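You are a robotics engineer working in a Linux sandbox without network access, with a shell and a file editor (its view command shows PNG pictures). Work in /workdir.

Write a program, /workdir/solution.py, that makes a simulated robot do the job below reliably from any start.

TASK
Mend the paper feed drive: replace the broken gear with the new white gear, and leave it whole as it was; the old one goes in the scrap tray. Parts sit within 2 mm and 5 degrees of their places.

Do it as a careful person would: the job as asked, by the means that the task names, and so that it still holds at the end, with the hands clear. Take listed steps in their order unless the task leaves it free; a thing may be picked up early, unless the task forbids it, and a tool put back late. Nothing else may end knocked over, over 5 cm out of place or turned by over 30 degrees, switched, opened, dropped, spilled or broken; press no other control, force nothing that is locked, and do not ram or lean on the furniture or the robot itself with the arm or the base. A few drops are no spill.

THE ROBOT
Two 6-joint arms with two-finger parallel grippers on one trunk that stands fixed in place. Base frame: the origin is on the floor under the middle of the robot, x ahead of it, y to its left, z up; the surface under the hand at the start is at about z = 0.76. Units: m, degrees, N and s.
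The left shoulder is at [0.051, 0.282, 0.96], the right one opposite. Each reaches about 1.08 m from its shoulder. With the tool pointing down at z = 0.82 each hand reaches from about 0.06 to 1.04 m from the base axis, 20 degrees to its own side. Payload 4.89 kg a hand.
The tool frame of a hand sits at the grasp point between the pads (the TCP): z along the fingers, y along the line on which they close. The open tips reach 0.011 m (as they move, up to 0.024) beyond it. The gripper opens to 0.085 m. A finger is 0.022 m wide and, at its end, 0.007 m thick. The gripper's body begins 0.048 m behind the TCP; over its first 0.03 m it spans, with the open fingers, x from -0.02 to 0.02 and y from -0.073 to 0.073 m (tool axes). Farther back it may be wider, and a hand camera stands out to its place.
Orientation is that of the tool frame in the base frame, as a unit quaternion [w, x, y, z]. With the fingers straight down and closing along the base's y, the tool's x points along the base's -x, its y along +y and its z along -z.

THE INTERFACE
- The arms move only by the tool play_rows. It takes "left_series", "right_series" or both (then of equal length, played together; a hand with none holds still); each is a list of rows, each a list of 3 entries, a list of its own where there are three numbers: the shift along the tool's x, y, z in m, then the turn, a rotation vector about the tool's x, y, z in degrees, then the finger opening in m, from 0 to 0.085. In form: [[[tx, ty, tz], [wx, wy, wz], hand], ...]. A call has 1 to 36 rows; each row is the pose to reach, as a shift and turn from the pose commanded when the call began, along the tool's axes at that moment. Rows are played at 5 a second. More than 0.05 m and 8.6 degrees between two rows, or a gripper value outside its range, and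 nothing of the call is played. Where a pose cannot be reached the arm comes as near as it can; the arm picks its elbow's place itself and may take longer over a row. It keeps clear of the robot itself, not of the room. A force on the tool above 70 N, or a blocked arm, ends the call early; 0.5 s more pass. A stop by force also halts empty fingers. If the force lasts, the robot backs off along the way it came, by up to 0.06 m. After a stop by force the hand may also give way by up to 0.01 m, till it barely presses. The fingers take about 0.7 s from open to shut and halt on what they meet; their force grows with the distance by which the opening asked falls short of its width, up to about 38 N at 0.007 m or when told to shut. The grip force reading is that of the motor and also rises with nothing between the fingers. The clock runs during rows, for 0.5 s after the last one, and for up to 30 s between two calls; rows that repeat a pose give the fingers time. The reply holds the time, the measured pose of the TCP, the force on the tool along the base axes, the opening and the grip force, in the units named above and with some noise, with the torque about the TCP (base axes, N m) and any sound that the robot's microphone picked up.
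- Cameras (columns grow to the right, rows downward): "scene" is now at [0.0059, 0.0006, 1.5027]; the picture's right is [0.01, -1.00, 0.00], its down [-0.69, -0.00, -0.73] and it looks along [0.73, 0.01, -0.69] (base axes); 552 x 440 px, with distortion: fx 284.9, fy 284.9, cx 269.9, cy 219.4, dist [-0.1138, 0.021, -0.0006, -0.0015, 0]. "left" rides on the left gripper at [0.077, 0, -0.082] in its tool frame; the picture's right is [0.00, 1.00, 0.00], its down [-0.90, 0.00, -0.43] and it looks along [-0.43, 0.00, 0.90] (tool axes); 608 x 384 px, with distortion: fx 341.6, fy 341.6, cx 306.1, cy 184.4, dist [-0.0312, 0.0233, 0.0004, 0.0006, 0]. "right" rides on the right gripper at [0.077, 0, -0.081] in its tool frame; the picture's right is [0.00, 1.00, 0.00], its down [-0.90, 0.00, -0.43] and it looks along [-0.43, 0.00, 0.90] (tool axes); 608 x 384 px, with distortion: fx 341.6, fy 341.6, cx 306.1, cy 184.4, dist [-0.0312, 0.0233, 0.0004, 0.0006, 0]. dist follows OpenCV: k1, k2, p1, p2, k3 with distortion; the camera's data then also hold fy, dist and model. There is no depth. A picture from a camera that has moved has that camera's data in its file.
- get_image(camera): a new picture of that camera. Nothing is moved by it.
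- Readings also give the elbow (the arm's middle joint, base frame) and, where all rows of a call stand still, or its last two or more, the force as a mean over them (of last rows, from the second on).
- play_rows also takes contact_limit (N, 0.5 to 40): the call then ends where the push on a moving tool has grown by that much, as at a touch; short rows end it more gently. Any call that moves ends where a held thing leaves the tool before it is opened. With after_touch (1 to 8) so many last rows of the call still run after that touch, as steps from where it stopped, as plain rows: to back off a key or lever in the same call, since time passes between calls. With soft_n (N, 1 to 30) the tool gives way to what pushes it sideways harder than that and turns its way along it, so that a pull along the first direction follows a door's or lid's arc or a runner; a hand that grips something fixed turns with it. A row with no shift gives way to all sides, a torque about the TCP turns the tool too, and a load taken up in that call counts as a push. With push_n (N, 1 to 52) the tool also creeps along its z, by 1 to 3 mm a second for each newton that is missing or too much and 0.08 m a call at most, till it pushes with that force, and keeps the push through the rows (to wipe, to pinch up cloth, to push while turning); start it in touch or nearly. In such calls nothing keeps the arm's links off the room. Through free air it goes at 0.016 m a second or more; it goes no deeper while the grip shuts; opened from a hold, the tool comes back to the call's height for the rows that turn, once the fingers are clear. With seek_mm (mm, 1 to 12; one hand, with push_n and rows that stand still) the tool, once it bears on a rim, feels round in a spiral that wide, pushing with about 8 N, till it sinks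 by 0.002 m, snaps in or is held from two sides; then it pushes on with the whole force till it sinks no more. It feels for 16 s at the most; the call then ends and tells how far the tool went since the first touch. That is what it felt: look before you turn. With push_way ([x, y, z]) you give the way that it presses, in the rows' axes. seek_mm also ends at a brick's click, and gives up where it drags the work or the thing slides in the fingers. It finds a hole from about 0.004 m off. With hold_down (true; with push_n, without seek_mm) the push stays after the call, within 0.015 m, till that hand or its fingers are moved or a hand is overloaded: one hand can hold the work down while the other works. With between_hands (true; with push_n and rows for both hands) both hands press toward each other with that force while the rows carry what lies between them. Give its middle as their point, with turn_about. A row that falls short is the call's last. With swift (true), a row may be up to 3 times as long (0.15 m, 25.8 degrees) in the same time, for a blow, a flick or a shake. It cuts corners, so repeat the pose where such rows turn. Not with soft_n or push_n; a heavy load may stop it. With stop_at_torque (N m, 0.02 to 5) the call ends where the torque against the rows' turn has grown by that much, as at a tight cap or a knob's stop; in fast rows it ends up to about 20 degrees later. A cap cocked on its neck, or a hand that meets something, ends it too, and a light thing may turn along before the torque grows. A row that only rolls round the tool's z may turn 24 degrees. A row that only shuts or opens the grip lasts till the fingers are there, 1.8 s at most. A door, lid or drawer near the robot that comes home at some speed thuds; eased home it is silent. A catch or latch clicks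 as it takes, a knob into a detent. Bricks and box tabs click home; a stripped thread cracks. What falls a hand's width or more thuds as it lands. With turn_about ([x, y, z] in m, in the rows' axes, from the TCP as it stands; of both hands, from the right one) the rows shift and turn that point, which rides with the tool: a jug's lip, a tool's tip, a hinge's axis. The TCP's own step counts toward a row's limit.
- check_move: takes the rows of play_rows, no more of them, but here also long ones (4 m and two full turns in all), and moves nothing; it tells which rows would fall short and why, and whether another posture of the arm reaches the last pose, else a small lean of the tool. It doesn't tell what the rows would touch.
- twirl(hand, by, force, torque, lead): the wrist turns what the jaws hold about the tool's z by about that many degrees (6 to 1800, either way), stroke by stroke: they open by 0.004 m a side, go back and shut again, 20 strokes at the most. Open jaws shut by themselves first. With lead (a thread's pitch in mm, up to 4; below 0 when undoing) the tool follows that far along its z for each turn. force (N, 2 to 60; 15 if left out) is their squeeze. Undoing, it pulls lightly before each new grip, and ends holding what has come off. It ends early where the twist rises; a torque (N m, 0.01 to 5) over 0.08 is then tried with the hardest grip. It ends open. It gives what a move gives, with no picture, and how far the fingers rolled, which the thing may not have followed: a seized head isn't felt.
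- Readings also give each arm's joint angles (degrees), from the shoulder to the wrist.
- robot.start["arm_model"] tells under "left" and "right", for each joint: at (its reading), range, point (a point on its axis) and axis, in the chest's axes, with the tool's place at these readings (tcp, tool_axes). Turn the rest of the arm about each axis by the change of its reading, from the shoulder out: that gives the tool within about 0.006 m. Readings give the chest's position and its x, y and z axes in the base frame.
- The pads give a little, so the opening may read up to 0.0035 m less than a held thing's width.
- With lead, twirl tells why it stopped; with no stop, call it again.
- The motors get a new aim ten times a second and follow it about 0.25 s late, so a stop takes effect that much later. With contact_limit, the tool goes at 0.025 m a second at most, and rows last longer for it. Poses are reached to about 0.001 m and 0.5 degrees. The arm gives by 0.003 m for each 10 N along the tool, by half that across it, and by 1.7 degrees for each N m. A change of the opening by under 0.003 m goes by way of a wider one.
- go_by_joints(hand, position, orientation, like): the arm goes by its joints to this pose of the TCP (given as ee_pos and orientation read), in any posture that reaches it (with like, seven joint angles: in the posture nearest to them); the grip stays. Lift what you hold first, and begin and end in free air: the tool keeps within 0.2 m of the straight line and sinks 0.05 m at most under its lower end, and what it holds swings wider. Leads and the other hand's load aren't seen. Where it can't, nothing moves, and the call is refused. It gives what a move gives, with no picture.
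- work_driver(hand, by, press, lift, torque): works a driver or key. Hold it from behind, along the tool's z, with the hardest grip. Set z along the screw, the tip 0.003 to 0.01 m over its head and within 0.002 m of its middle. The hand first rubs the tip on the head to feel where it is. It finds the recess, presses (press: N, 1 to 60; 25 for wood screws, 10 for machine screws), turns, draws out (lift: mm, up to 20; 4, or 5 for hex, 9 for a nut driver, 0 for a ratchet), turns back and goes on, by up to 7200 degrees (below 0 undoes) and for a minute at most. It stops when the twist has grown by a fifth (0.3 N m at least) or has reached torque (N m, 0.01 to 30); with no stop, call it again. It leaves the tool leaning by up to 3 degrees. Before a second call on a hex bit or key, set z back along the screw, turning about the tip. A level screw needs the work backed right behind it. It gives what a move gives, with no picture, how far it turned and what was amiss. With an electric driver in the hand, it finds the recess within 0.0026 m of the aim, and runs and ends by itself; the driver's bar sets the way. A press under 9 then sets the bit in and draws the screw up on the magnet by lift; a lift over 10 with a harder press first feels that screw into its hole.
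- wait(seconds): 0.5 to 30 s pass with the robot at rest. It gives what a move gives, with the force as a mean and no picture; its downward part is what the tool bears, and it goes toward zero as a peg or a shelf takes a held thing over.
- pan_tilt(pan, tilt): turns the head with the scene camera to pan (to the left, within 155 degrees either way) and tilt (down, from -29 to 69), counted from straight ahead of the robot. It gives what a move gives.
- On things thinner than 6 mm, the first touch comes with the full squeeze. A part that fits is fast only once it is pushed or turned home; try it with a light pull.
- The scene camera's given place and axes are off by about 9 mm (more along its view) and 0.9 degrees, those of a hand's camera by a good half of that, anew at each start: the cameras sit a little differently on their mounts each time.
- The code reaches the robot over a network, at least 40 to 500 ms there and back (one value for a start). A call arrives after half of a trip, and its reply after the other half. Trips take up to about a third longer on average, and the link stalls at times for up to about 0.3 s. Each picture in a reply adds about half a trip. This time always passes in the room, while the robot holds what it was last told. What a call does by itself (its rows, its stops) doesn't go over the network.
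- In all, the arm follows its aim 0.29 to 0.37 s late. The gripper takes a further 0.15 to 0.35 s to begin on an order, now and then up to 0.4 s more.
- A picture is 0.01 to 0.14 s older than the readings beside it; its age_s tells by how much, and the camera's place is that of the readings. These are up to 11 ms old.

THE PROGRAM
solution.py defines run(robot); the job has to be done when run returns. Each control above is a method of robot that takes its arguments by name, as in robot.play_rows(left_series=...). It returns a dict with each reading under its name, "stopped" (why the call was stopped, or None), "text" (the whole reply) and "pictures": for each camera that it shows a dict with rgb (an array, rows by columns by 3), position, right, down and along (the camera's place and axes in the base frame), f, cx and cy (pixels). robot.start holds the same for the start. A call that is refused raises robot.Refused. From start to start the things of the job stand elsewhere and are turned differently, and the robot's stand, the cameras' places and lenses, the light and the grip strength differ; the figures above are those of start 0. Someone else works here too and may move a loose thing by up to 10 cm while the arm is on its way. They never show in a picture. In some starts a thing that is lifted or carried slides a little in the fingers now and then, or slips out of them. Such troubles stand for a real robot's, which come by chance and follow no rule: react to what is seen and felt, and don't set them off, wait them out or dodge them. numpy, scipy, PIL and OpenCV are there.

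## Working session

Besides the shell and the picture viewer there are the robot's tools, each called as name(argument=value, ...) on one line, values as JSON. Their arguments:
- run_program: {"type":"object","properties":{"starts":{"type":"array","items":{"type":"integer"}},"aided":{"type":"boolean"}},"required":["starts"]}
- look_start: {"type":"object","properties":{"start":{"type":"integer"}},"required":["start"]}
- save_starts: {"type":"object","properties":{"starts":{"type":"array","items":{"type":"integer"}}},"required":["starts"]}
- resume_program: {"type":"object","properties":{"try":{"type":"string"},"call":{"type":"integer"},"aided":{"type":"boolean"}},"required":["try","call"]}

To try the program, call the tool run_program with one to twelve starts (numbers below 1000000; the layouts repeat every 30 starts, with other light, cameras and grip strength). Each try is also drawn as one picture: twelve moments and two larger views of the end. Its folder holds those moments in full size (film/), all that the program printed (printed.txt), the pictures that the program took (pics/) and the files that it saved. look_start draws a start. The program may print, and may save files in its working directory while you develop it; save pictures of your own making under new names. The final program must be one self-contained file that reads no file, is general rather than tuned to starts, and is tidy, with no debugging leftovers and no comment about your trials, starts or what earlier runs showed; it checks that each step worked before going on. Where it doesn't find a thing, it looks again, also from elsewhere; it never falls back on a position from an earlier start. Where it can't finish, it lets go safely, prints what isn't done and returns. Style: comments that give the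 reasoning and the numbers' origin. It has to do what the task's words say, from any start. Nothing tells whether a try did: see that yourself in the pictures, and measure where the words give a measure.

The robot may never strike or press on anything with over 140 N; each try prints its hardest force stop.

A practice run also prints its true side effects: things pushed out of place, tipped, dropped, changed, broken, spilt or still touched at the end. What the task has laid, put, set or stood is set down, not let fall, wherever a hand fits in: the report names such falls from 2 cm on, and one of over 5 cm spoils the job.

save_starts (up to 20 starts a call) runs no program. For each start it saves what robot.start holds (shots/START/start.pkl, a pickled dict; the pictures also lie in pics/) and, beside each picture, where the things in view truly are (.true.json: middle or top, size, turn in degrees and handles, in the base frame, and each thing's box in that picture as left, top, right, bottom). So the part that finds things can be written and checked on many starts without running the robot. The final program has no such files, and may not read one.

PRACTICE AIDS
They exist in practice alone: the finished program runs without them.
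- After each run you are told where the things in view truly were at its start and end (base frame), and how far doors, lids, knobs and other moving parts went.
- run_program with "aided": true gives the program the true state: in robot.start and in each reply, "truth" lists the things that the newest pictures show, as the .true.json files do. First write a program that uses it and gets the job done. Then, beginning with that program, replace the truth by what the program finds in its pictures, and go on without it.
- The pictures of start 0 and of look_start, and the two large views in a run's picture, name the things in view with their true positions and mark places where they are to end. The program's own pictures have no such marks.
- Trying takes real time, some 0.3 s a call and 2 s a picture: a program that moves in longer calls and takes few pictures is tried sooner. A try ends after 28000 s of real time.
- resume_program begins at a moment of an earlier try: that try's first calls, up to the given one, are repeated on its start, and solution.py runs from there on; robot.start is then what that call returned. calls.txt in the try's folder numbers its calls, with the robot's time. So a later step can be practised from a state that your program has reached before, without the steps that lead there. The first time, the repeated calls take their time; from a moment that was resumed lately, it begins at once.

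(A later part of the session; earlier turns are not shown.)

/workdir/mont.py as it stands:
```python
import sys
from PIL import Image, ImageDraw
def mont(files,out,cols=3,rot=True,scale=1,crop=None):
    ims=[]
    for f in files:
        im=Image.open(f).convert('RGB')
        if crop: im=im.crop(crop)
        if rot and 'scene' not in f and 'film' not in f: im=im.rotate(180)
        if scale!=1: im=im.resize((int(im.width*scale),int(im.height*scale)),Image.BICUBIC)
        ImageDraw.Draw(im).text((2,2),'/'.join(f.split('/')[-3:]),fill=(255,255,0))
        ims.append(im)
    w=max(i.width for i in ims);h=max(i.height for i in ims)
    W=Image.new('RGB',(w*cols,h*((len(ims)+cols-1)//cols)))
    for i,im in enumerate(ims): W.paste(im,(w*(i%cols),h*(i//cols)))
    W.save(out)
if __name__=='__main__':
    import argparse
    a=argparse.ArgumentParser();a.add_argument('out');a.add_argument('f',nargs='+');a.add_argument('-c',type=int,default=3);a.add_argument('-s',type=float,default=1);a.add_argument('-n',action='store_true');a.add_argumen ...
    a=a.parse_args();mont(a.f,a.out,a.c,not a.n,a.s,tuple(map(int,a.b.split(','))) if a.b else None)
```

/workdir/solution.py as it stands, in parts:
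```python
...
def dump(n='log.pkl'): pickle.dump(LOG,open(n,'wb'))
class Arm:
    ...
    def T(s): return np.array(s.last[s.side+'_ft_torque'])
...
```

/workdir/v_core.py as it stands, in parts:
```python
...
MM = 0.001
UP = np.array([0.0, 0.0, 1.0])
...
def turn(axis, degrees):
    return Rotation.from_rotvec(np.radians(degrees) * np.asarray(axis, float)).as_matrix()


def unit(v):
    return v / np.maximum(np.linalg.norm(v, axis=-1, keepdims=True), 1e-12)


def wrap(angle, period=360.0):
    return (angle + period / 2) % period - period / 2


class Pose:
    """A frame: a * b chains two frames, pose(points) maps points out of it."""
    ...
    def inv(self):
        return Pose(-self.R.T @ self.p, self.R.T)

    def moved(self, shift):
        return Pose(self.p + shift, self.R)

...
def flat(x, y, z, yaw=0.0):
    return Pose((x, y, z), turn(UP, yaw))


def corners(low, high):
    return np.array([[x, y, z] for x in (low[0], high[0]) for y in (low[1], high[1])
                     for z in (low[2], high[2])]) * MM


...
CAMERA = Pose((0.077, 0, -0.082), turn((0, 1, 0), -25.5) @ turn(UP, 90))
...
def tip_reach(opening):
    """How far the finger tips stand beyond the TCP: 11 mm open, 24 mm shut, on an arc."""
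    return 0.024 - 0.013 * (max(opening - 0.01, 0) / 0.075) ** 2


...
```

View /workdir/pics/a.png

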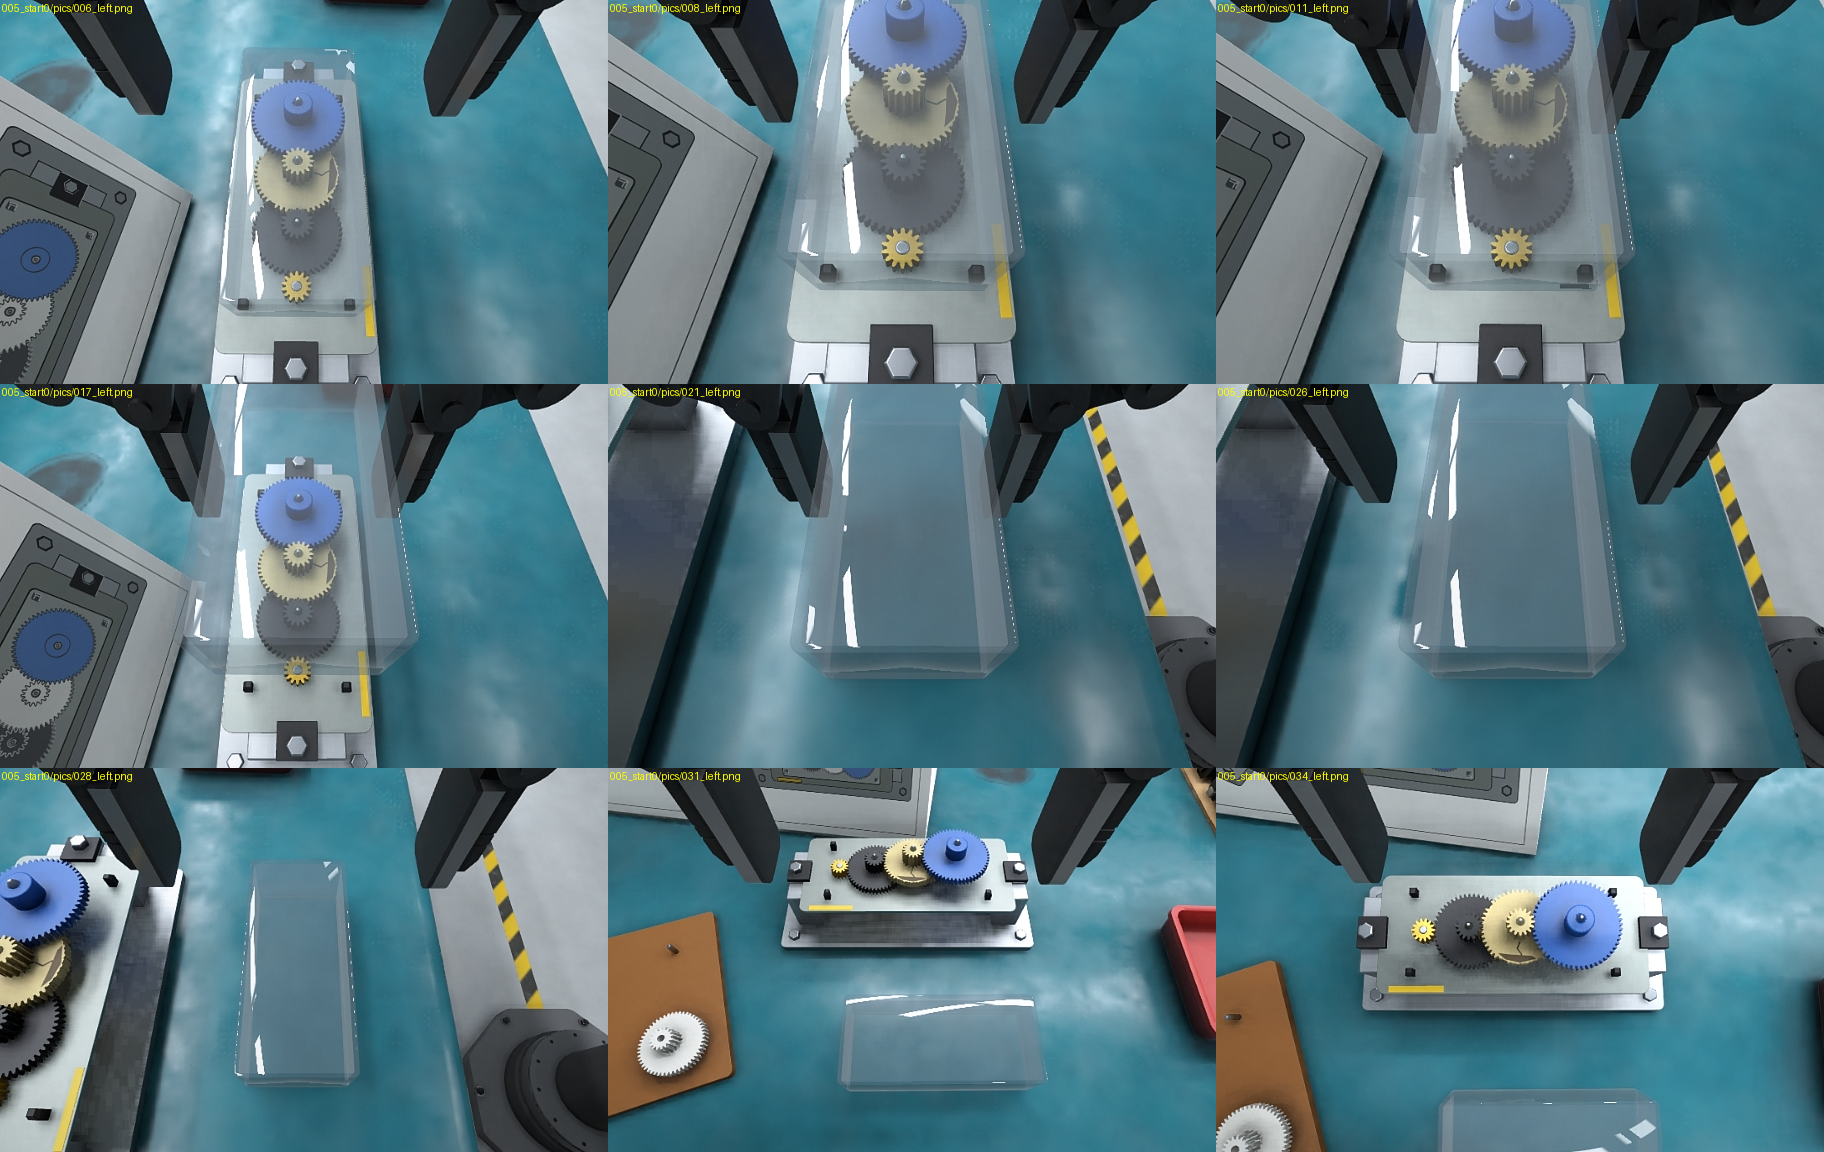

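View /workdir/pics/b.png

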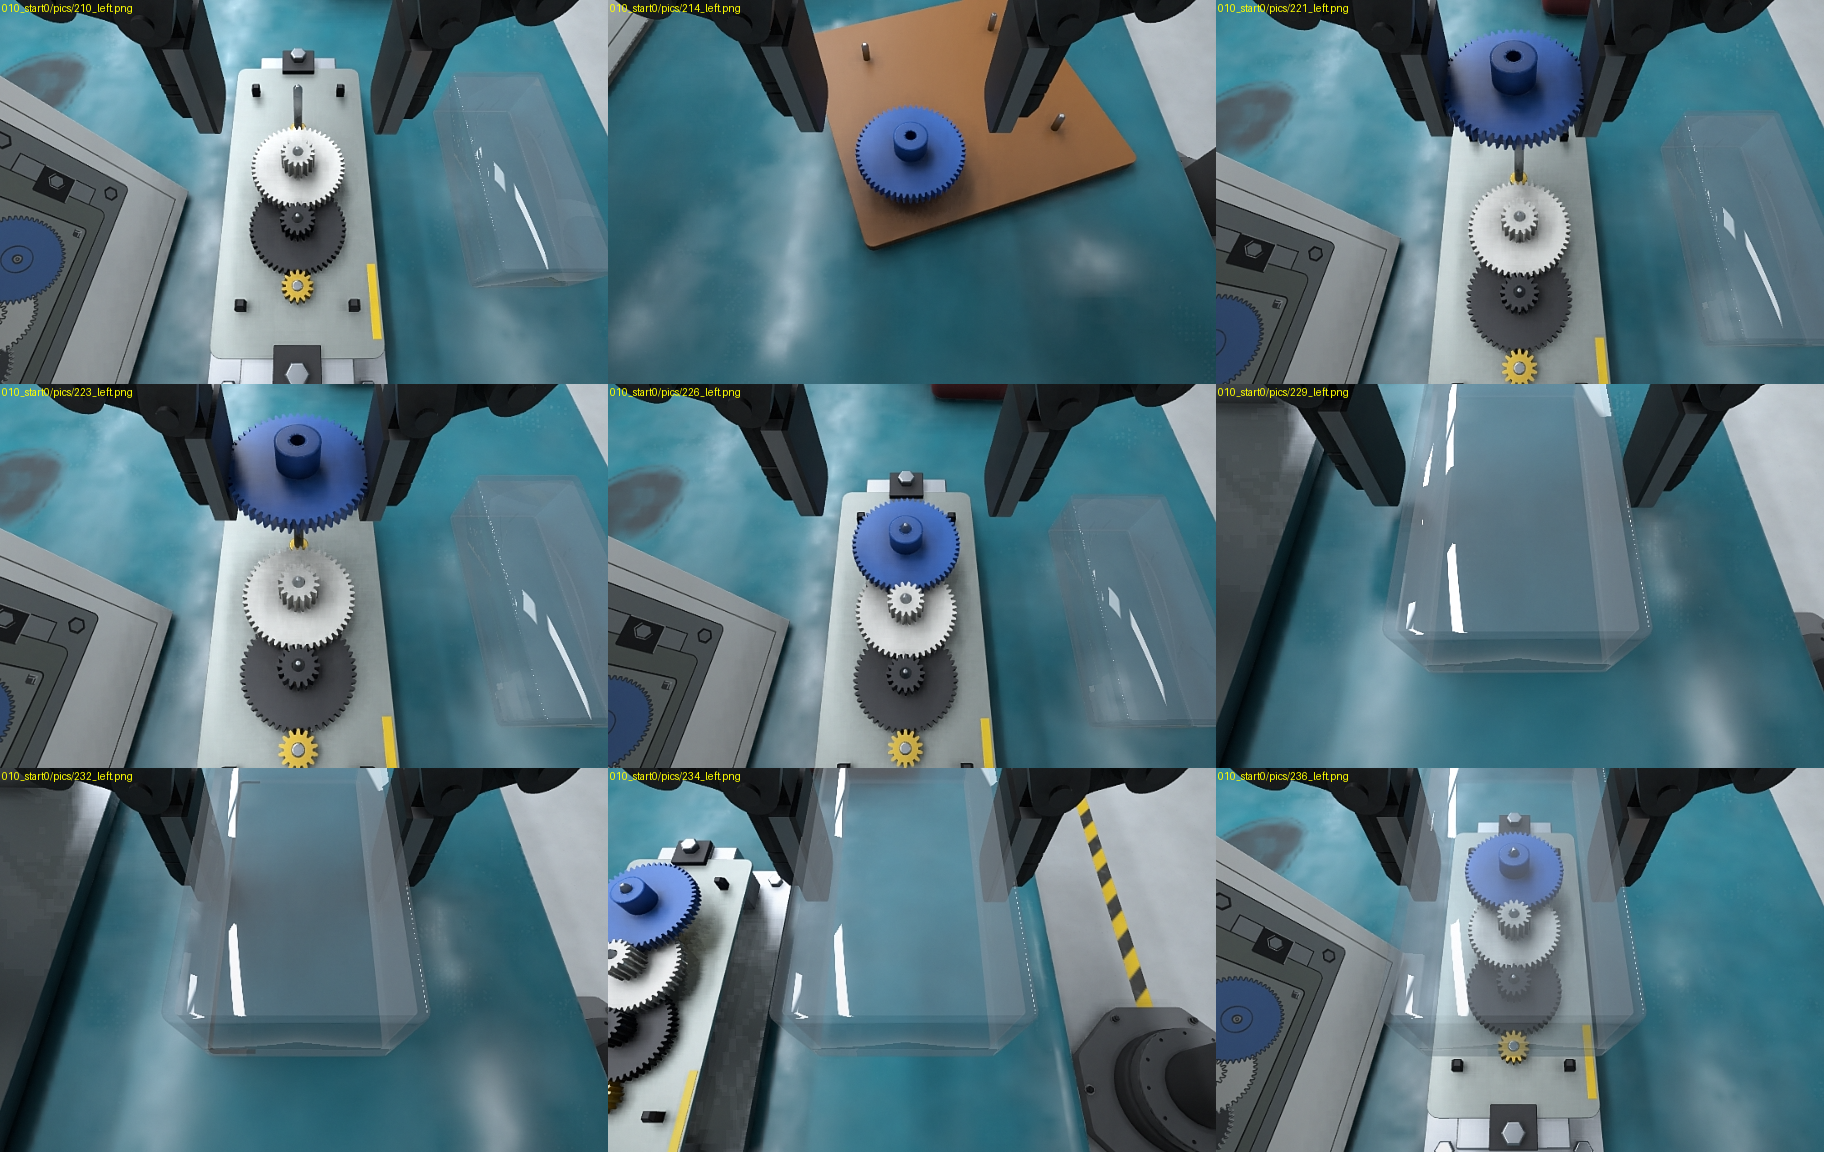

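```bash
cd /workdir && df -h . | tail -1 && python - <<'E'
import pickle,json
d=pickle.load(open('shots/0/start.pkl','rb'))
print(d.keys())
print(json.dumps(d['arm_model']['left'],default=str)[:1800])
print({k:v for k,v in d['pictures']['left'].items() if k!='rgb'})
E
cat runs/010_start0/printed.txt | cut -c1-330 | head -40; python mont.py pics/a.png shots/{1,2,3,4,5,6,7,8,9,10,11,12}/pics/000_left.png -c 4 -s 0.75
```

```text
/dev/vda        252G  1.5G   80G   2% /
dict_keys(['stopped', 'text', 'time_s', 'left_ee_pos', 'left_orientation', 'left_ft_force', 'left_ft_torque', 'left_grip_width', 'left_finger_force', 'left_joint angles', 'left_elbow', 'right_ee_pos', 'right_orientation', 'right_ft_force', 'right_ft_torque', 'right_grip_width', 'right_finger_force', 'right_joint angles', 'right_elbow', 'chest position', 'chest axes', 'head pan, tilt', 'pictures', 'arm_model'])
{"at": [3.65, -6.04, 0.0, 97.04, 90.99, 90.0, 3.64], "range": [[-170.0, 170.0], [-95.0, 112.0], [0.0, 0.0], [2.0, 164.0], [-66.0, 273.0], [-170.0, 170.0], [-175.0, 175.0]], "point": [[0.06, 0.42, 0.0], [0.0512, 0.2823, 0.0], [0.0512, 0.2823, 0.0], [0.0149, 0.4159, 0.4226], [0.4061, 0.3909, 0.4158], [0.398, 0.2642, 0.4158], [0.4978, 0.2578, 0.3158]], "axis": [[0.0, 0.0, -1.0], [0.0637, 0.998, 0.0], [0.0, 0.0, 0.0], [0.0637, 0.998, 0.0], [-0.0637, -0.998, 0.0], [0.998, -0.0637, 0.0], [0.0, 0.0001, 1.0]], "slides": [false, false, false, false, false, false, false], "tcp": [0.4978, 0.2578, 0.1738], "tool_axes": [[-1.0, 0.0002, 0.0], [0.0002, 1.0, -0.0001], [0.0, -0.0001, -1.0]]}
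{'position': array([0.4213, 0.2573, 1.2153]), 'right': array([-3.e-04,  1.e+00, -2.e-03]), 'down': array([0.9035, 0.001 , 0.4287]), 'along': array([ 0.4287, -0.0017, -0.9035]), 'f': 341.6, 'cx': 306.1, 'cy': 184.4, 'fy': 341.6, 'dist': array([-0.0312,  0.0233,  0.0004,  0.0006,  0.    ]), 'model': 'radial', 'age_s': 0.05}
      white gear [0.79, 0.016, 0.814] yaw -77.0 tilt 0 [0.803, 0.825]
down t 264.5 p [0.72   0.2685 0.7887] err [ 1.   0.5 -1.3] rot [ 0.   -0.16 -0.16] F [-0.1 -0.3 -0.3] T [-0.02 -0.01 -0.02] w 0.0565 gf 0.0 stop False []
grip t 266.9 p [0.7199 0.2685 0.7888] err [ 0.9  0.5 -1.2] rot [ 0.   -0.16 -0.16] F [0.6 0.4 0.8] T [0.   0.03 0.01] w 0.044 gf 37.9 stop False []
over t 273.1 p [ 0.7919 -0.0135  0.8688] err [ 1.9 -1.  -1.2] rot [ 0.   -0.16 -0.16] F [0.  0.  1.2] T [ 0.02 -0.01 -0.02] w 0.044 gf 38.0 stop False []
      blue gear [0.792, -0.014, 0.86] yaw -90.0 tilt 0 [0.846, 0.873]
      white gear [0.79, 0.016, 0.814] yaw -77.0 tilt 0 [0.803, 0.825]
touch t 276.5 p [ 0.79   -0.0128  0.8548] err [0. 0. 0.] rot [0. 0. 0.] F [0.  1.6 2.4] T [ 0.04 -0.01  0.  ] w 0.044 gf 37.5 stop True ['stopped in row 11 (left hand): the force on the tool changed by as much as was asked; the commanded ']
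      blue gear [0.79, -0.013, 0.845] yaw -90.0 tilt 0 [0.832, 0.859]
      white gear [0.79, 0.016, 0.814] yaw -77.0 tilt 0 [0.803, 0.825]
      blue gear [0.79, -0.012, 0.816] yaw -78.0 tilt 0 [0.803, 0.83]
      white gear [0.79, 0.016, 0.814] yaw -77.0 tilt 0 [0.803, 0.825]
down t 284.6 p [ 6.718e-01 -2.000e-04  7.843e-01] err [ 0.8 -0.2 -0.7] rot [-0.08  0.08 -0.  ] F [ 0.3  0.2 -0.1] T [-0.02  0.04  0.02] w 0.0756 gf 0.0 stop False []
grip t 287.7 p [ 6.718e-01 -2.000e-04  7.847e-01] err [ 0.8 -0.2 -0.3] rot [-0.08  0.08 -0.  ] F [ 0.7  0.1 -0.8] T [-0.01 -0.02  0.02] w 0.0543 gf 38.1 stop False []
      clear gear cover [0.672, 0.0, 0.778] yaw -90.0 tilt 0 [0.76, 0.796]
      clear gear cover [0.672, 0.0, 0.863] yaw -90.0 tilt 0 [0.846, 0.881]
over t 293.7 p [0.7898 0.019  0.8696] err [-0.2 -1.  -0.4] rot [-0.08  0.08 -0.  ] F [-0.9  0.1 -0.3] T [ 0.02 -0.01 -0.04] w 0.0543 gf 37.6 stop False []
      clear gear cover [0.79, 0.019, 0.863] yaw -90.0 tilt 0 [0.845, 0.881]
ready [0, 0] t 296.4 p [0.7899 0.0201 0.8402] err [-0.1  0.1  0.2] rot [-0.    0.16 -0.16] F [ 0.2 -0.2 -0.9] T [-0.02  0.04  0.02] w 0.0543 gf 37.4 stop False []
 touch t 299.1 p [0.7899 0.0197 0.8268] err [0. 0. 0.] rot [0. 0. 0.] F [ 1.3  1.3 -0.3] T [ 0.2  -0.39  0.02] w 0.0543 gf 37.6 stop True ['heard: snap', 'stopped in row 10 (left hand): the force on the tool changed by as much as was asked; the commanded ']
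 wait t 300.4 p [0.7899 0.0198 0.8268] err [0.  0.1 0. ] rot [-0.24  0.08  0.08] F [ 3.7  1.2 -2.8] T [ 0.32 -0.66 -0.07] w 0.0543 gf 37.6 stop False []
 push t 302.3 p [0.7899 0.0197 0.8267] err [-0.1 -0.3  4.7] rot [-0.24  0.08  0.08] F [2.5 2.6 6.2] T [-0.18 -0.09  0.16] w 0.0543 gf 37.7 stop False []
 wait t 303.6 p [0.7899 0.0198 0.8267] err [-0.1 -0.2  4.7] rot [-0.32  0.16  0.08] F [-0.5 -0.2  8.6] T [ 0.27 -0.44 -0.03] w 0.0543 gf 38.0 stop False []
      clear gear cover [0.79, 0.02, 0.82] yaw -90.0 tilt 0 [0.802, 0.838]
 up t 306.3 p [0.7899 0.0202 0.8374] err [-0.1  0.2  0.4] rot [-0.16  0.49  0.  ] F [-0.1  0.  -0.6] T [ 0.   -0.01  0.01] w 0.0543 gf 38.2 stop False ['heard: pop']
ready [0.0015, 0] t 307.7 p [0.791  0.0201 0.8402] err [-0.5  0.1  0.2] rot [-0.16 -0.    0.4 ] F [ 0.7 -0.3 -0.5] T [ 0.01  0.02 -0.04] w 0.0543 gf 38.1 stop False []
 touch t 310.0 p [0.7904 0.02   0.8319] err [0. 0. 0.] rot [0. 0. 0.] F [ 0.   0.1 -0.9] T [ 0.01  0.02 -0.01] w 0.0543 gf 37.6 stop True ['stopped in row 7 (left hand): the force on the tool changed by as much as was asked; the commanded p']
 wait t 311.3 p [0.7909 0.0198 0.8323] err [ 0.5 -0.2  0.4] rot [ 0.32  0.16 -0.24] F [-2.8  0.2  0.1] T [-0.1   0.1  -0.11] w 0.0543 gf 37.7 stop False []
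 push t 314.1 p [0.7903 0.0198 0.8267] err [-1.2 -0.2  4.7] rot [ 0.16 -0.   -0.16] F [-9.9  0.1 10.3] T [-0.18  0.08 -0.03] w 0.0543 gf 37.7 stop False ['heard: snap']
 wait t 315.4 p [0.7903 0.0197 0.8267] err [-1.2 -0.3  4.7] rot [ 0.16 -0.   -0.16] F [-11.5  -0.1  11.2] T [-0.16 -0.03 -0.06] w 0.0543 gf 38.0 stop False []
      clear gear cover [0.79, 0.02, 0.82] yaw -90.0 tilt 0 [0.802, 0.838]
 up t 318.1 p [0.793  0.0203 0.8368] err [ 1.5  0.3 -0.2] rot [ 0.49  0.   -0.  ] F [ 0.7 -0.2 -0.2] T [-0.05  0.03  0.02] w 0.0543 gf 37.7 stop False ['heard: pop']
ready [0, 0.0015] t 319.6 p [0.7911 0.0221 0.8401] err [1.1 0.6 0.1] rot [0.08 0.24 0.16] F [-0.1  0.9 -0.9] T [-0.01  0.01  0.  ] w 0.0543 gf 38.2 stop False []
 touch t 321.6 p [0.792  0.0218 0.8339] err [0. 0. 0.] rot [0. 0. 0.] F [-0.1  0.5  0.9] T [-0.06 -0.02  0.01] w 0.0543 gf 38.6 stop True ['stopped in row 6 (left hand): the force on the tool changed by as much as was asked; the commanded p']
 wait t 322.9 p [0.792  0.0216 0.8342] err [ 0.  -0.2  0.3] rot [ 0.4  -0.08 -0.08] F [-0.2  0.3  1.2] T [-0.07 -0.02  0.  ] w 0.0543 gf 37.5 stop False []
 push t 326.3 p [0.7909 0.0223 0.8298] err [0.9 0.8 7.8] rot [-0.57 -0.24  0.16] F [-0.8  2.9 14.4] T [-0.52  0.07  0.06] w 0.0543 gf 37.4 stop False []
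 wait t 327.6 p [0.7908 0.0222 0.8298] err [0.8 0.7 7.8] rot [-0.49 -0.32  0.16] F [-1.1  3.3 14. ] T [-0.47 -0.04  0.17] w 0.0543 gf 37.6 stop False []
      clear gear cover [0.791, 0.022, 0.823] yaw -90.0 tilt 3 [0.802, 0.845]
 up t 330.3 p [0.7884 0.0215 0.8363] err [-1.6 -0.  -0.7] rot [ 0.4  -0.08 -0.08] F [-0.5  0.6  0. ] T [0.01 0.01 0.01] w 0.0543 gf 37.6 stop False []
ready [0.003, 0] t 331.8 p [0.7917 0.0203 0.8394] err [-1.3  0.3 -0.6] rot [0.4  0.08 0.08] F [-0.1  0.2 -1.1] T [ 0.   -0.02  0.  ] w 0.0543 gf 37.4 stop False []
 touch t 333.7 p [0.7911 0.0202 0.8328] err [0. 0. 0.] rot [0. 0. 0.] F [-2.5 -0.2 -1.5] T [0.01 0.06 0.12] w 0.0543 gf 37.7 stop True ['stopped in row 6 (left hand): the force on the tool changed by as much as was asked; the commanded p']
```

View /workdir/pics/a.png

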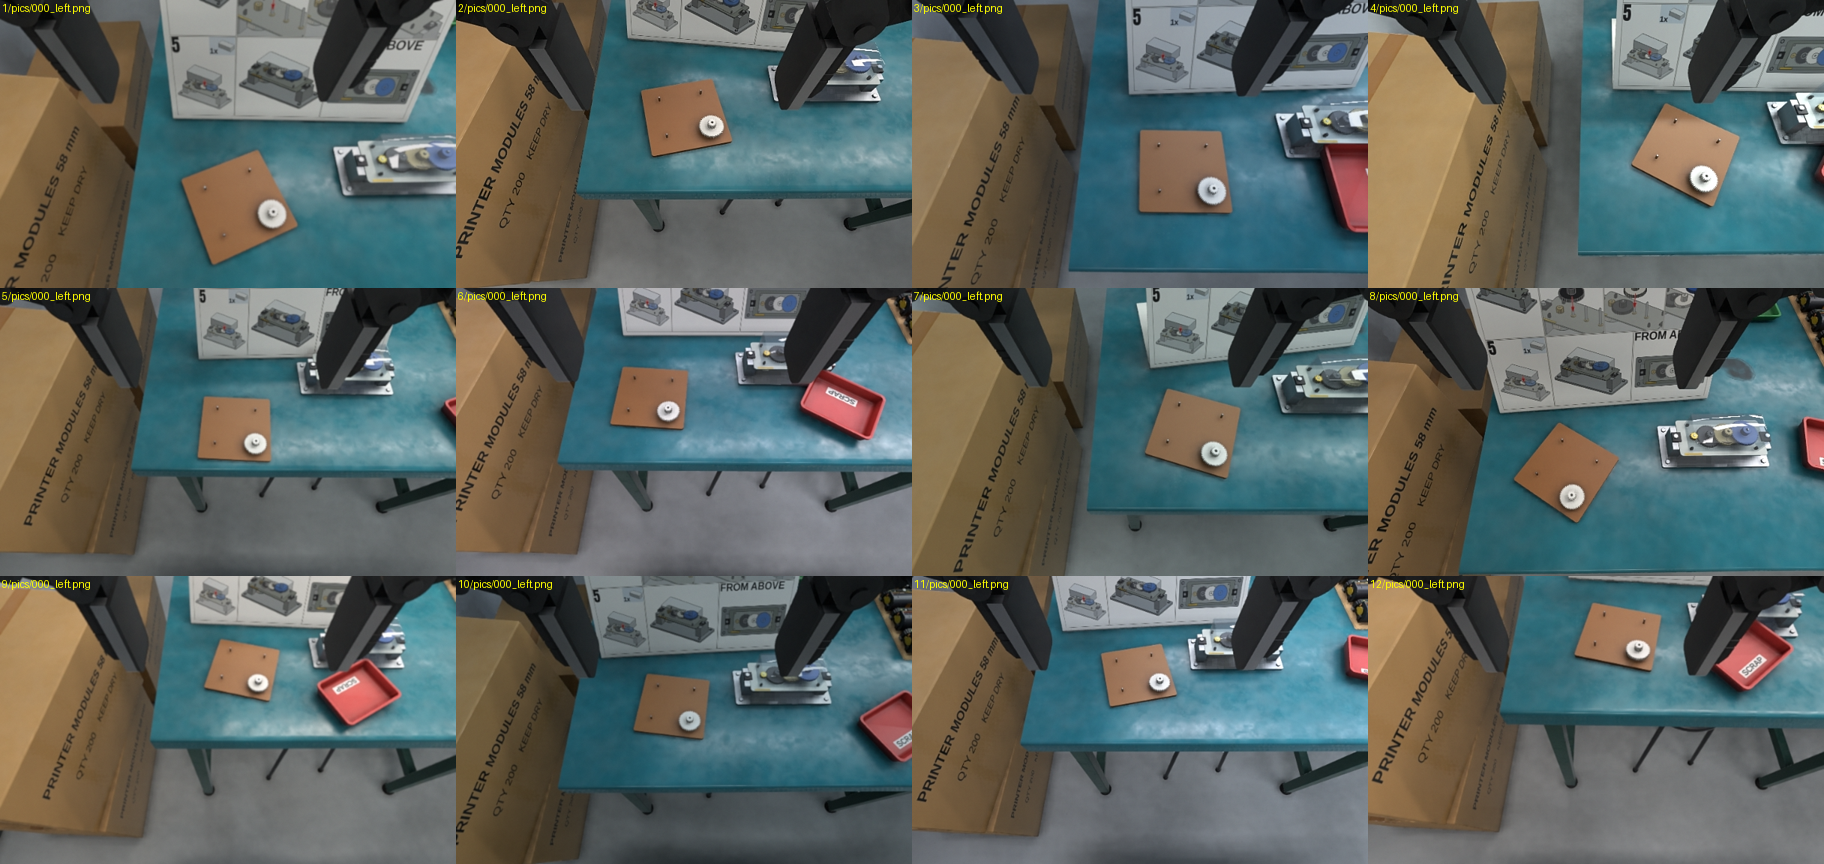

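```bash
cd /workdir && cat > m_core.py <<'E'


# ---------------------------------------------------------------- parts and grips

class Part:
    def __init__(self, name, width, height, grip_height, spread):
        self.name, self.width, self.height = name, width * MM, height * MM
        self.grip_height, self.open = grip_height * MM, (width + spread) * MM

    def grip(self, yaw, lean):
        R = downward(yaw, lean)
        c, s = np.cos(np.radians(lean)), np.sin(np.radians(lean))
        below = (self.grip_height - 0.0018 - 0.011 * s) / c
        return Pose(UP * self.grip_height - R[:, 2] * (tip_reach(self.width) - below), R)


COVER = Part("cover", 54, 36, 22, 22)
BLUE = Part("blue", 44, 27, 15.5, 13)
OLD = Part("old", 39, 22, 9.2, 13)
NEW = Part("new", 39, 22, 9.2, 13)


def downward(yaw, lean=0.0):
    return turn(UP, yaw) @ turn((0, 1, 0), -lean) @ np.diag([-1.0, 1.0, -1.0])


def heading(tool):
    return np.degrees(np.arctan2(-tool.R[0, 1], tool.R[1, 1]))


class Arm:
    def __init__(self, robot, side):
        self.robot, self.side, self.sign = robot, side, 1 if side == "left" else -1
        self.note(robot.start)
        self.aim, self.opening = self.pose, 0.085
        self.mount = np.zeros(6)

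    def note(self, reply):
        w, x, y, z = reply[self.side + "_orientation"]
        self.pose = Pose(reply[self.side + "_ee_pos"], Rotation.from_quat([x, y, z, w]).as_matrix())
        self.width = reply[self.side + "_grip_width"]
        self.force = np.array(reply[self.side + "_ft_force"])
        self.torque = np.array(reply[self.side + "_ft_torque"])
        self.text = reply["text"]
        self.reply = reply

    def spare_reach(self, tool):
        wrist = tool.p - 0.242 * tool.R[:, 2] - (0.06, 0.42 * self.sign, 0.96)
        bearing = np.arctan2(wrist[1], wrist[0]) + self.sign * np.arcsin(min(1, 0.133 / np.hypot(*wrist[:2])))
        out = np.array([np.cos(bearing), np.sin(bearing), 0])
        joint = wrist - 0.1 * unit(np.cross(tool.R[:, 2], np.cross(UP, out)))
        return 0.817 - np.hypot(joint @ out, joint[2])

    def play(self, poses, **options):
        back = self.aim.inv()
        rows = [[back(pose.p).tolist(), Rotation.from_matrix(back.R @ pose.R).as_rotvec(degrees=True).tolist(),
                 float(self.opening)] for pose in poses]
        reply = self.robot.play_rows(**{self.side + "_series": rows}, **options)
        self.note(reply)
        done = not reply["stopped"] and "out of reach" not in self.text
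        self.aim = poses[-1] if done and "push_n" not in options and "soft_n" not in options else self.pose
        return done

    def move(self, *goals, step=0.03, rest=1, opening=None, **options):
        if opening is not None:
            self.opening = opening
        poses, start = [], self.aim
        for goal in goals or [self.aim]:
            spin = Rotation.from_matrix(start.R.T @ goal.R).as_rotvec()
            if abs(heading(goal) - heading(start)) > 180:
                spin = spin - 2 * np.pi * unit(spin)
            count = int(max(np.linalg.norm(goal.p - start.p) / step, np.degrees(np.linalg.norm(spin)) / 8)) + 1
            poses += [Pose(start.p + (goal.p - start.p) * k, start.R @ Rotation.from_rotvec(spin * k).as_matrix())
                      for k in np.arange(1, count + 1) / count]
            start = goal
        poses += [start] * rest
        return all(self.play(poses[i:i + 36], **options) for i in range(0, len(poses), 36))

    def at_height(self, z, tool=None):
        tool = tool or self.aim
        return tool.moved(UP * (z - tool.p[2]))

    def travel(self, goal, z, **options):
        return self.move(self.at_height(max(z, self.aim.p[2])), self.at_height(max(z, goal.p[2]), goal), goal, **options)
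E
cat > job_aided.py <<'E'

import pickle
np.set_printoptions(suppress=True, linewidth=220, precision=4)
LOG=[]; TRUTH={}
NAMES=dict(cover='clear gear cover',blue='blue gear',old='broken gear',new='white gear',board='gear peg board',tray='scrap tray',black='black gear')
def learn(truth,tag):
    for t in truth or []:
        if 'centre' in t and t['name'] in NAMES.values():
            TRUTH[t['name']]=t
def true_pose(key):
    t=TRUTH[NAMES[key]]
    return flat(t['centre'][0],t['centre'][1],t['foot_top_z'][0],t['yaw']+90)
def show(key):
    t=TRUTH.get(NAMES[key])
    return '%s %s yaw %s tilt %s %s'%(key,t['centre'],t['yaw'],t['tilt'],t['foot_top_z'])
def say(arm,tag):
    extra=[l[:150] for l in arm.text.split('\n') if not l.startswith(('left_','right_','chest','head','time_s','left joints','right joints'))]
    print('  ',arm.side[0],tag,'t',arm.reply['time_s'],'p',arm.pose.p,'err',((arm.pose.p-arm.aim.p)*1000).round(1),'F',arm.force,'T',arm.torque,'w',arm.width,extra)
def shot(arm,tag,*keys):
    r=arm.robot.get_image(camera=arm.side)
    old={k:TRUTH.get(NAMES[k]) for k in NAMES}
    learn(r.get('truth'),tag)
    pic={k:v for k,v in r['pictures'][arm.side].items() if k!='rgb'}
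    LOG.append(dict(tag=tag,side=arm.side,p=arm.pose.p,R=arm.pose.R,w=arm.width,pic=pic,truth=r.get('truth')))
    for k in NAMES:
        if k not in keys and old[k] and np.linalg.norm(np.subtract(old[k]['centre'],TRUTH[NAMES[k]]['centre']))>0.004:
            print('   MOVED',k,old[k]['centre'],old[k]['yaw'],'->',show(k))
    seen=[t['name'] for t in r.get('truth') or []]
    for k in keys: print('      ',tag,show(k),'' if NAMES[k] in seen else 'NOT IN VIEW','in hand',(arm.pose.inv()(true_pose(k).p)*1000).round(1))

class Job:
    def __init__(s,robot):
        s.robot=robot; s.arms=[Arm(robot,'left'),Arm(robot,'right')]; s.active=None; s.calibrated=set()
        learn(robot.start.get('truth'),'start')
    def park(s,arm):
        arm.travel(Pose((0.5,0.5*arm.sign,1.08),downward(0)),0.95,step=0.045,rest=0,opening=0.085)
    def use(s,arm):
        if s.active is arm: return
        s.park(s.arms[arm is s.arms[0]]); s.active=arm
        if arm.side not in s.calibrated:
            s.calibrated.add(arm.side)
            for yaw,dist in ((0,0.2),(-45,0.19),(-90,0.19),(-125,0.19)):
                for lean in range(0,45,5):
                    R=downward(yaw*arm.sign,lean)
                    tool=Pose(s.drive.p-dist*(R@CAMERA.R[:,2])-R@CAMERA.p,R)
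                    tool=arm.at_height(max(tool.p[2],0.885),tool)
                    if arm.spare_reach(tool)>0.012: break
                else:
                    print('no view',yaw); continue
                arm.move(tool,step=0.04,rest=2,opening=0.085); say(arm,'cal %d %d'%(yaw,lean)); shot(arm,'cal')
    def plan(s,part,sources,targets,arms=None):
        # sources/targets: lists of (pose, yaw options or None)
        best=None
        for arm in arms or s.arms:
            for lean in range(0,26,5):
                def ok(pose,g): return min(arm.spare_reach((pose*g).moved(UP*dz)) for dz in (0,0.06))>0.012
                g=part.grip(-90*arm.sign,lean)
                picks=[]
                for opts in (sources,targets):
                    c=[(cost+abs(wrap(pose.yaw))/30,k) for k,(pose,cost) in enumerate(opts) if ok(pose,g) and abs(wrap(heading(pose*g)))<130]
                    picks.append(min(c) if c else None)
                if None in picks: continue
                cost=picks[0][0]+picks[1][0]+lean/2+(0 if arm is s.active or (s.active is None and arm.sign>0) else 6)
                if best is None or cost<best[0]: best=(cost,arm,g,sources[picks[0][1]][0],targets[picks[1][1]][0],lean)
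        if best is None: raise RuntimeError('no plan')
        print('PLAN',part.name,best[1].side,'lean',best[5],best[3].p,round(best[3].yaw),'->',best[4].p,round(best[4].yaw))
        return best[1:5]
    def spun(s,pose,cost=0): return [(flat(*pose.p,y),cost) for y in range(-120,121,15)]
    def hover(s,pose,g):
        return (pose*g).moved(UP*0.044)
    def pick(s,arm,part,g,pose,fixed):
        s.use(arm)
        for k in range(3):
            arm.travel(s.hover(pose,g),0.875,opening=part.open,rest=2); say(arm,'hover'); shot(arm,part.name+' before',part.name)
            if fixed: break
            now=true_pose(part.name)
            d=np.linalg.norm(now.p-pose.p); pose=Pose(now.p,now.R if part is COVER else pose.R)
            if d<0.004: break
        arm.move((pose*g).moved(UP*0.0),step=0.005,contact_limit=10); say(arm,'down')
        arm.move(opening=0,rest=2); say(arm,'grip')
        arm.move(arm.aim.moved(UP*0.012),step=0.003,rest=0); say(arm,'lift')
        arm.move(arm.aim.moved(UP*0.032),step=0.008,rest=1); say(arm,'lift'); shot(arm,part.name+' lifted',part.name)
        return arm.width>part.width-0.005
    def carry(s,arm,part,g,pose):
        ok=arm.travel((pose*g).moved(UP*(0.044 if part is not COVER else 0.04)),0.847+g.p[2],rest=2); say(arm,'carry'); shot(arm,part.name+' carried',part.name)
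        if arm.width<part.width-0.005: raise RuntimeError('dropped')
    def release(s,arm,part):
        arm.move(opening=part.open,rest=1); say(arm,'open')
        arm.move(arm.aim.moved(UP*0.046),step=0.008,rest=2); shot(arm,part.name+' after',part.name)
    def lay(s,arm,part,g,pose):
        arm.move((pose*g).moved(UP*0.016),step=0.01)
        arm.move((pose*g).moved(UP*-0.006),step=0.002,contact_limit=4); say(arm,'touch')
        s.release(arm,part)
    def thread(s,arm,part,g,pose,tip,known):
        held=arm.pose.inv()(true_pose(part.name).p)
        slid=(arm.pose.R@(held-g.inv().p))[2]
        goal=(pose*g).moved(UP*(-slid if abs(slid)>0.002 else 0))
        arm.move(goal.moved(UP*(tip+0.008)),step=0.01)
        arm.move(goal.moved(UP*(tip+0.003)),step=0.002,rest=2); say(arm,'ready'); shot(arm,part.name+' ready',part.name)
        err=goal.p-arm.pose.p; err[2]=0
        goal2=goal.moved(err*0.7)
        arm.move(goal2.moved(UP*(tip-0.008)),step=0.0015,contact_limit=5); say(arm,'enter'); print('      off',((arm.pose.p-goal.p)*1000).round(1))
        if arm.pose.p[2]-goal.p[2]>tip-0.005:
            arm.move(rest=3,push_n=10,seek_mm=4,push_way=(arm.aim.R.T@-UP).tolist()); say(arm,'SEEK'); print('      off',((arm.pose.p-goal.p)*1000).round(1))
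        arm.move(arm.at_height(goal.p[2]-0.003),step=0.003,contact_limit=8); say(arm,'seat'); print('      off',((arm.pose.p-goal.p)*1000).round(1))
        s.release(arm,part)
    def work(s):
        for arm in s.arms:
            arm.move(arm.at_height(1.1),Pose((0.62,0.27*arm.sign,1.1),downward(0)),rest=2); shot(arm,'survey')
        for k in NAMES: print(show(k))
        c=true_pose('cover'); s.drive=drive=flat(c.p[0],c.p[1],0.802)
        seat={'old':drive*flat(0,-0.0038,0.001),'blue':drive*flat(0,-0.0325,0.001)}
        def clear(p):
            d=[]
            for k,h in (('board',(0.068,0.068)),('tray',(0.05,0.065))):
                for q in p(corners((-50,-62,0),(50,62,0))).tolist()+p([[0,0,0],[0.05,0,0],[-0.05,0,0],[0,0.06,0],[0,-0.06,0]]).tolist():
                    d.append(np.max(np.abs(true_pose(k).inv()(q)[:2])-h))
            return min(d)
        spots=[(drive*flat(x,y,-0.042),np.hypot(x,y)*20) for x in (-0.125,-0.1,-0.05,0,0.03) for y in np.arange(-0.3,0.3,0.02) if (x<-0.11 or y<-0.185)]
        spots=[(p,c) for p,c in spots if clear(p)>0.008]
        arm,gc,src,spot=s.plan(COVER,[(drive,0)],spots); carm=arm
        if not s.pick(arm,COVER,gc,src,True): raise RuntimeError('lost')
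        s.carry(arm,COVER,gc,spot); s.lay(arm,COVER,gc,spot)
        def pegs():
            b=true_pose('board'); w=true_pose('new')
            return [flat(*b((x*0.038,y*0.038,0))[:2],0.766) for x in (1,-1) for y in (1,-1) if np.linalg.norm(b((x*0.038,y*0.038,0))[:2]-w.p[:2])>0.03]
        arm,gb,src,peg=s.plan(BLUE,[(seat['blue'],0)],sum([s.spun(p,np.linalg.norm(p.p-drive.p)*5) for p in pegs()],[])); barm=arm
        if not s.pick(arm,BLUE,gb,src,True): raise RuntimeError('lost')
        s.carry(arm,BLUE,gb,peg)
        peg=Pose(min(pegs(),key=lambda p:np.linalg.norm(p.p-peg.p)).p,peg.R); arm.move(s.hover(peg,gb))
        s.thread(arm,BLUE,gb,peg,0.010,False)
        t=true_pose('tray'); t=flat(t.p[0],t.p[1],t.p[2]+0.004,t.yaw)
        arm,g,src,dst=s.plan(OLD,[(seat['old'],0)],[(flat(*t.p,t.yaw+y),0) for y in range(-180,180,90)]+[(flat(*t.p,t.yaw+y),2) for y in range(-135,180,90)])
        if not s.pick(arm,OLD,g,src,True): raise RuntimeError('lost')
        s.carry(arm,OLD,g,dst)
        t=true_pose('tray'); dst=Pose((t.p[0],t.p[1],dst.p[2]),dst.R); arm.move(s.hover(dst,g))
        s.lay(arm,OLD,g,dst)
        arm,g,src,dst=s.plan(NEW,s.spun(true_pose('new')),[(seat['old'],0)])
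        if not s.pick(arm,NEW,g,src,False): raise RuntimeError('lost')
        s.carry(arm,NEW,g,dst); s.thread(arm,NEW,g,dst,0.0245,True)
        print('PLAN blue back'); arm=barm
        if not s.pick(arm,BLUE,gb,Pose(true_pose('blue').p,peg.R),False): raise RuntimeError('lost')
        s.carry(arm,BLUE,gb,seat['blue']); s.thread(arm,BLUE,gb,seat['blue'],0.030,True)
        print('PLAN cover back'); arm=carm
        if not s.pick(arm,COVER,gc,true_pose('cover'),False): raise RuntimeError('lost')
        s.carry(arm,COVER,gc,drive)
        held=arm.pose.inv()(true_pose('cover').p); slid=arm.pose.R@(held-gc.inv().p)
        goal=(drive*gc).moved(-slid*(np.abs(slid)>0.0012))
        arm.move(goal.moved(UP*0.012),step=0.005,rest=2); say(arm,'ready'); shot(arm,'cover ready','cover')
        arm.move(goal.moved(UP*-0.005),step=0.0015,contact_limit=15); say(arm,'seat'); print('      off',((arm.pose.p-goal.p)*1000).round(1))
        s.release(arm,COVER)
        arm.move(arm.aim.moved(UP*0.05),opening=0.085); shot(arm,'end','cover','blue','new')
def run(robot):
    job=Job(robot)
    try: job.work()
    except RuntimeError as e:
        print('ABORT',e); arm=job.active
        arm.move(arm.aim.moved(UP*0.12),opening=0.085,rest=2); shot(arm,'abort',*NAMES)
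    finally: pickle.dump(LOG,open('log.pkl','wb'))
E
cat v_core.py m_core.py job_aided.py > solution.py && python -c "import solution"
```

```text
(no output)
```

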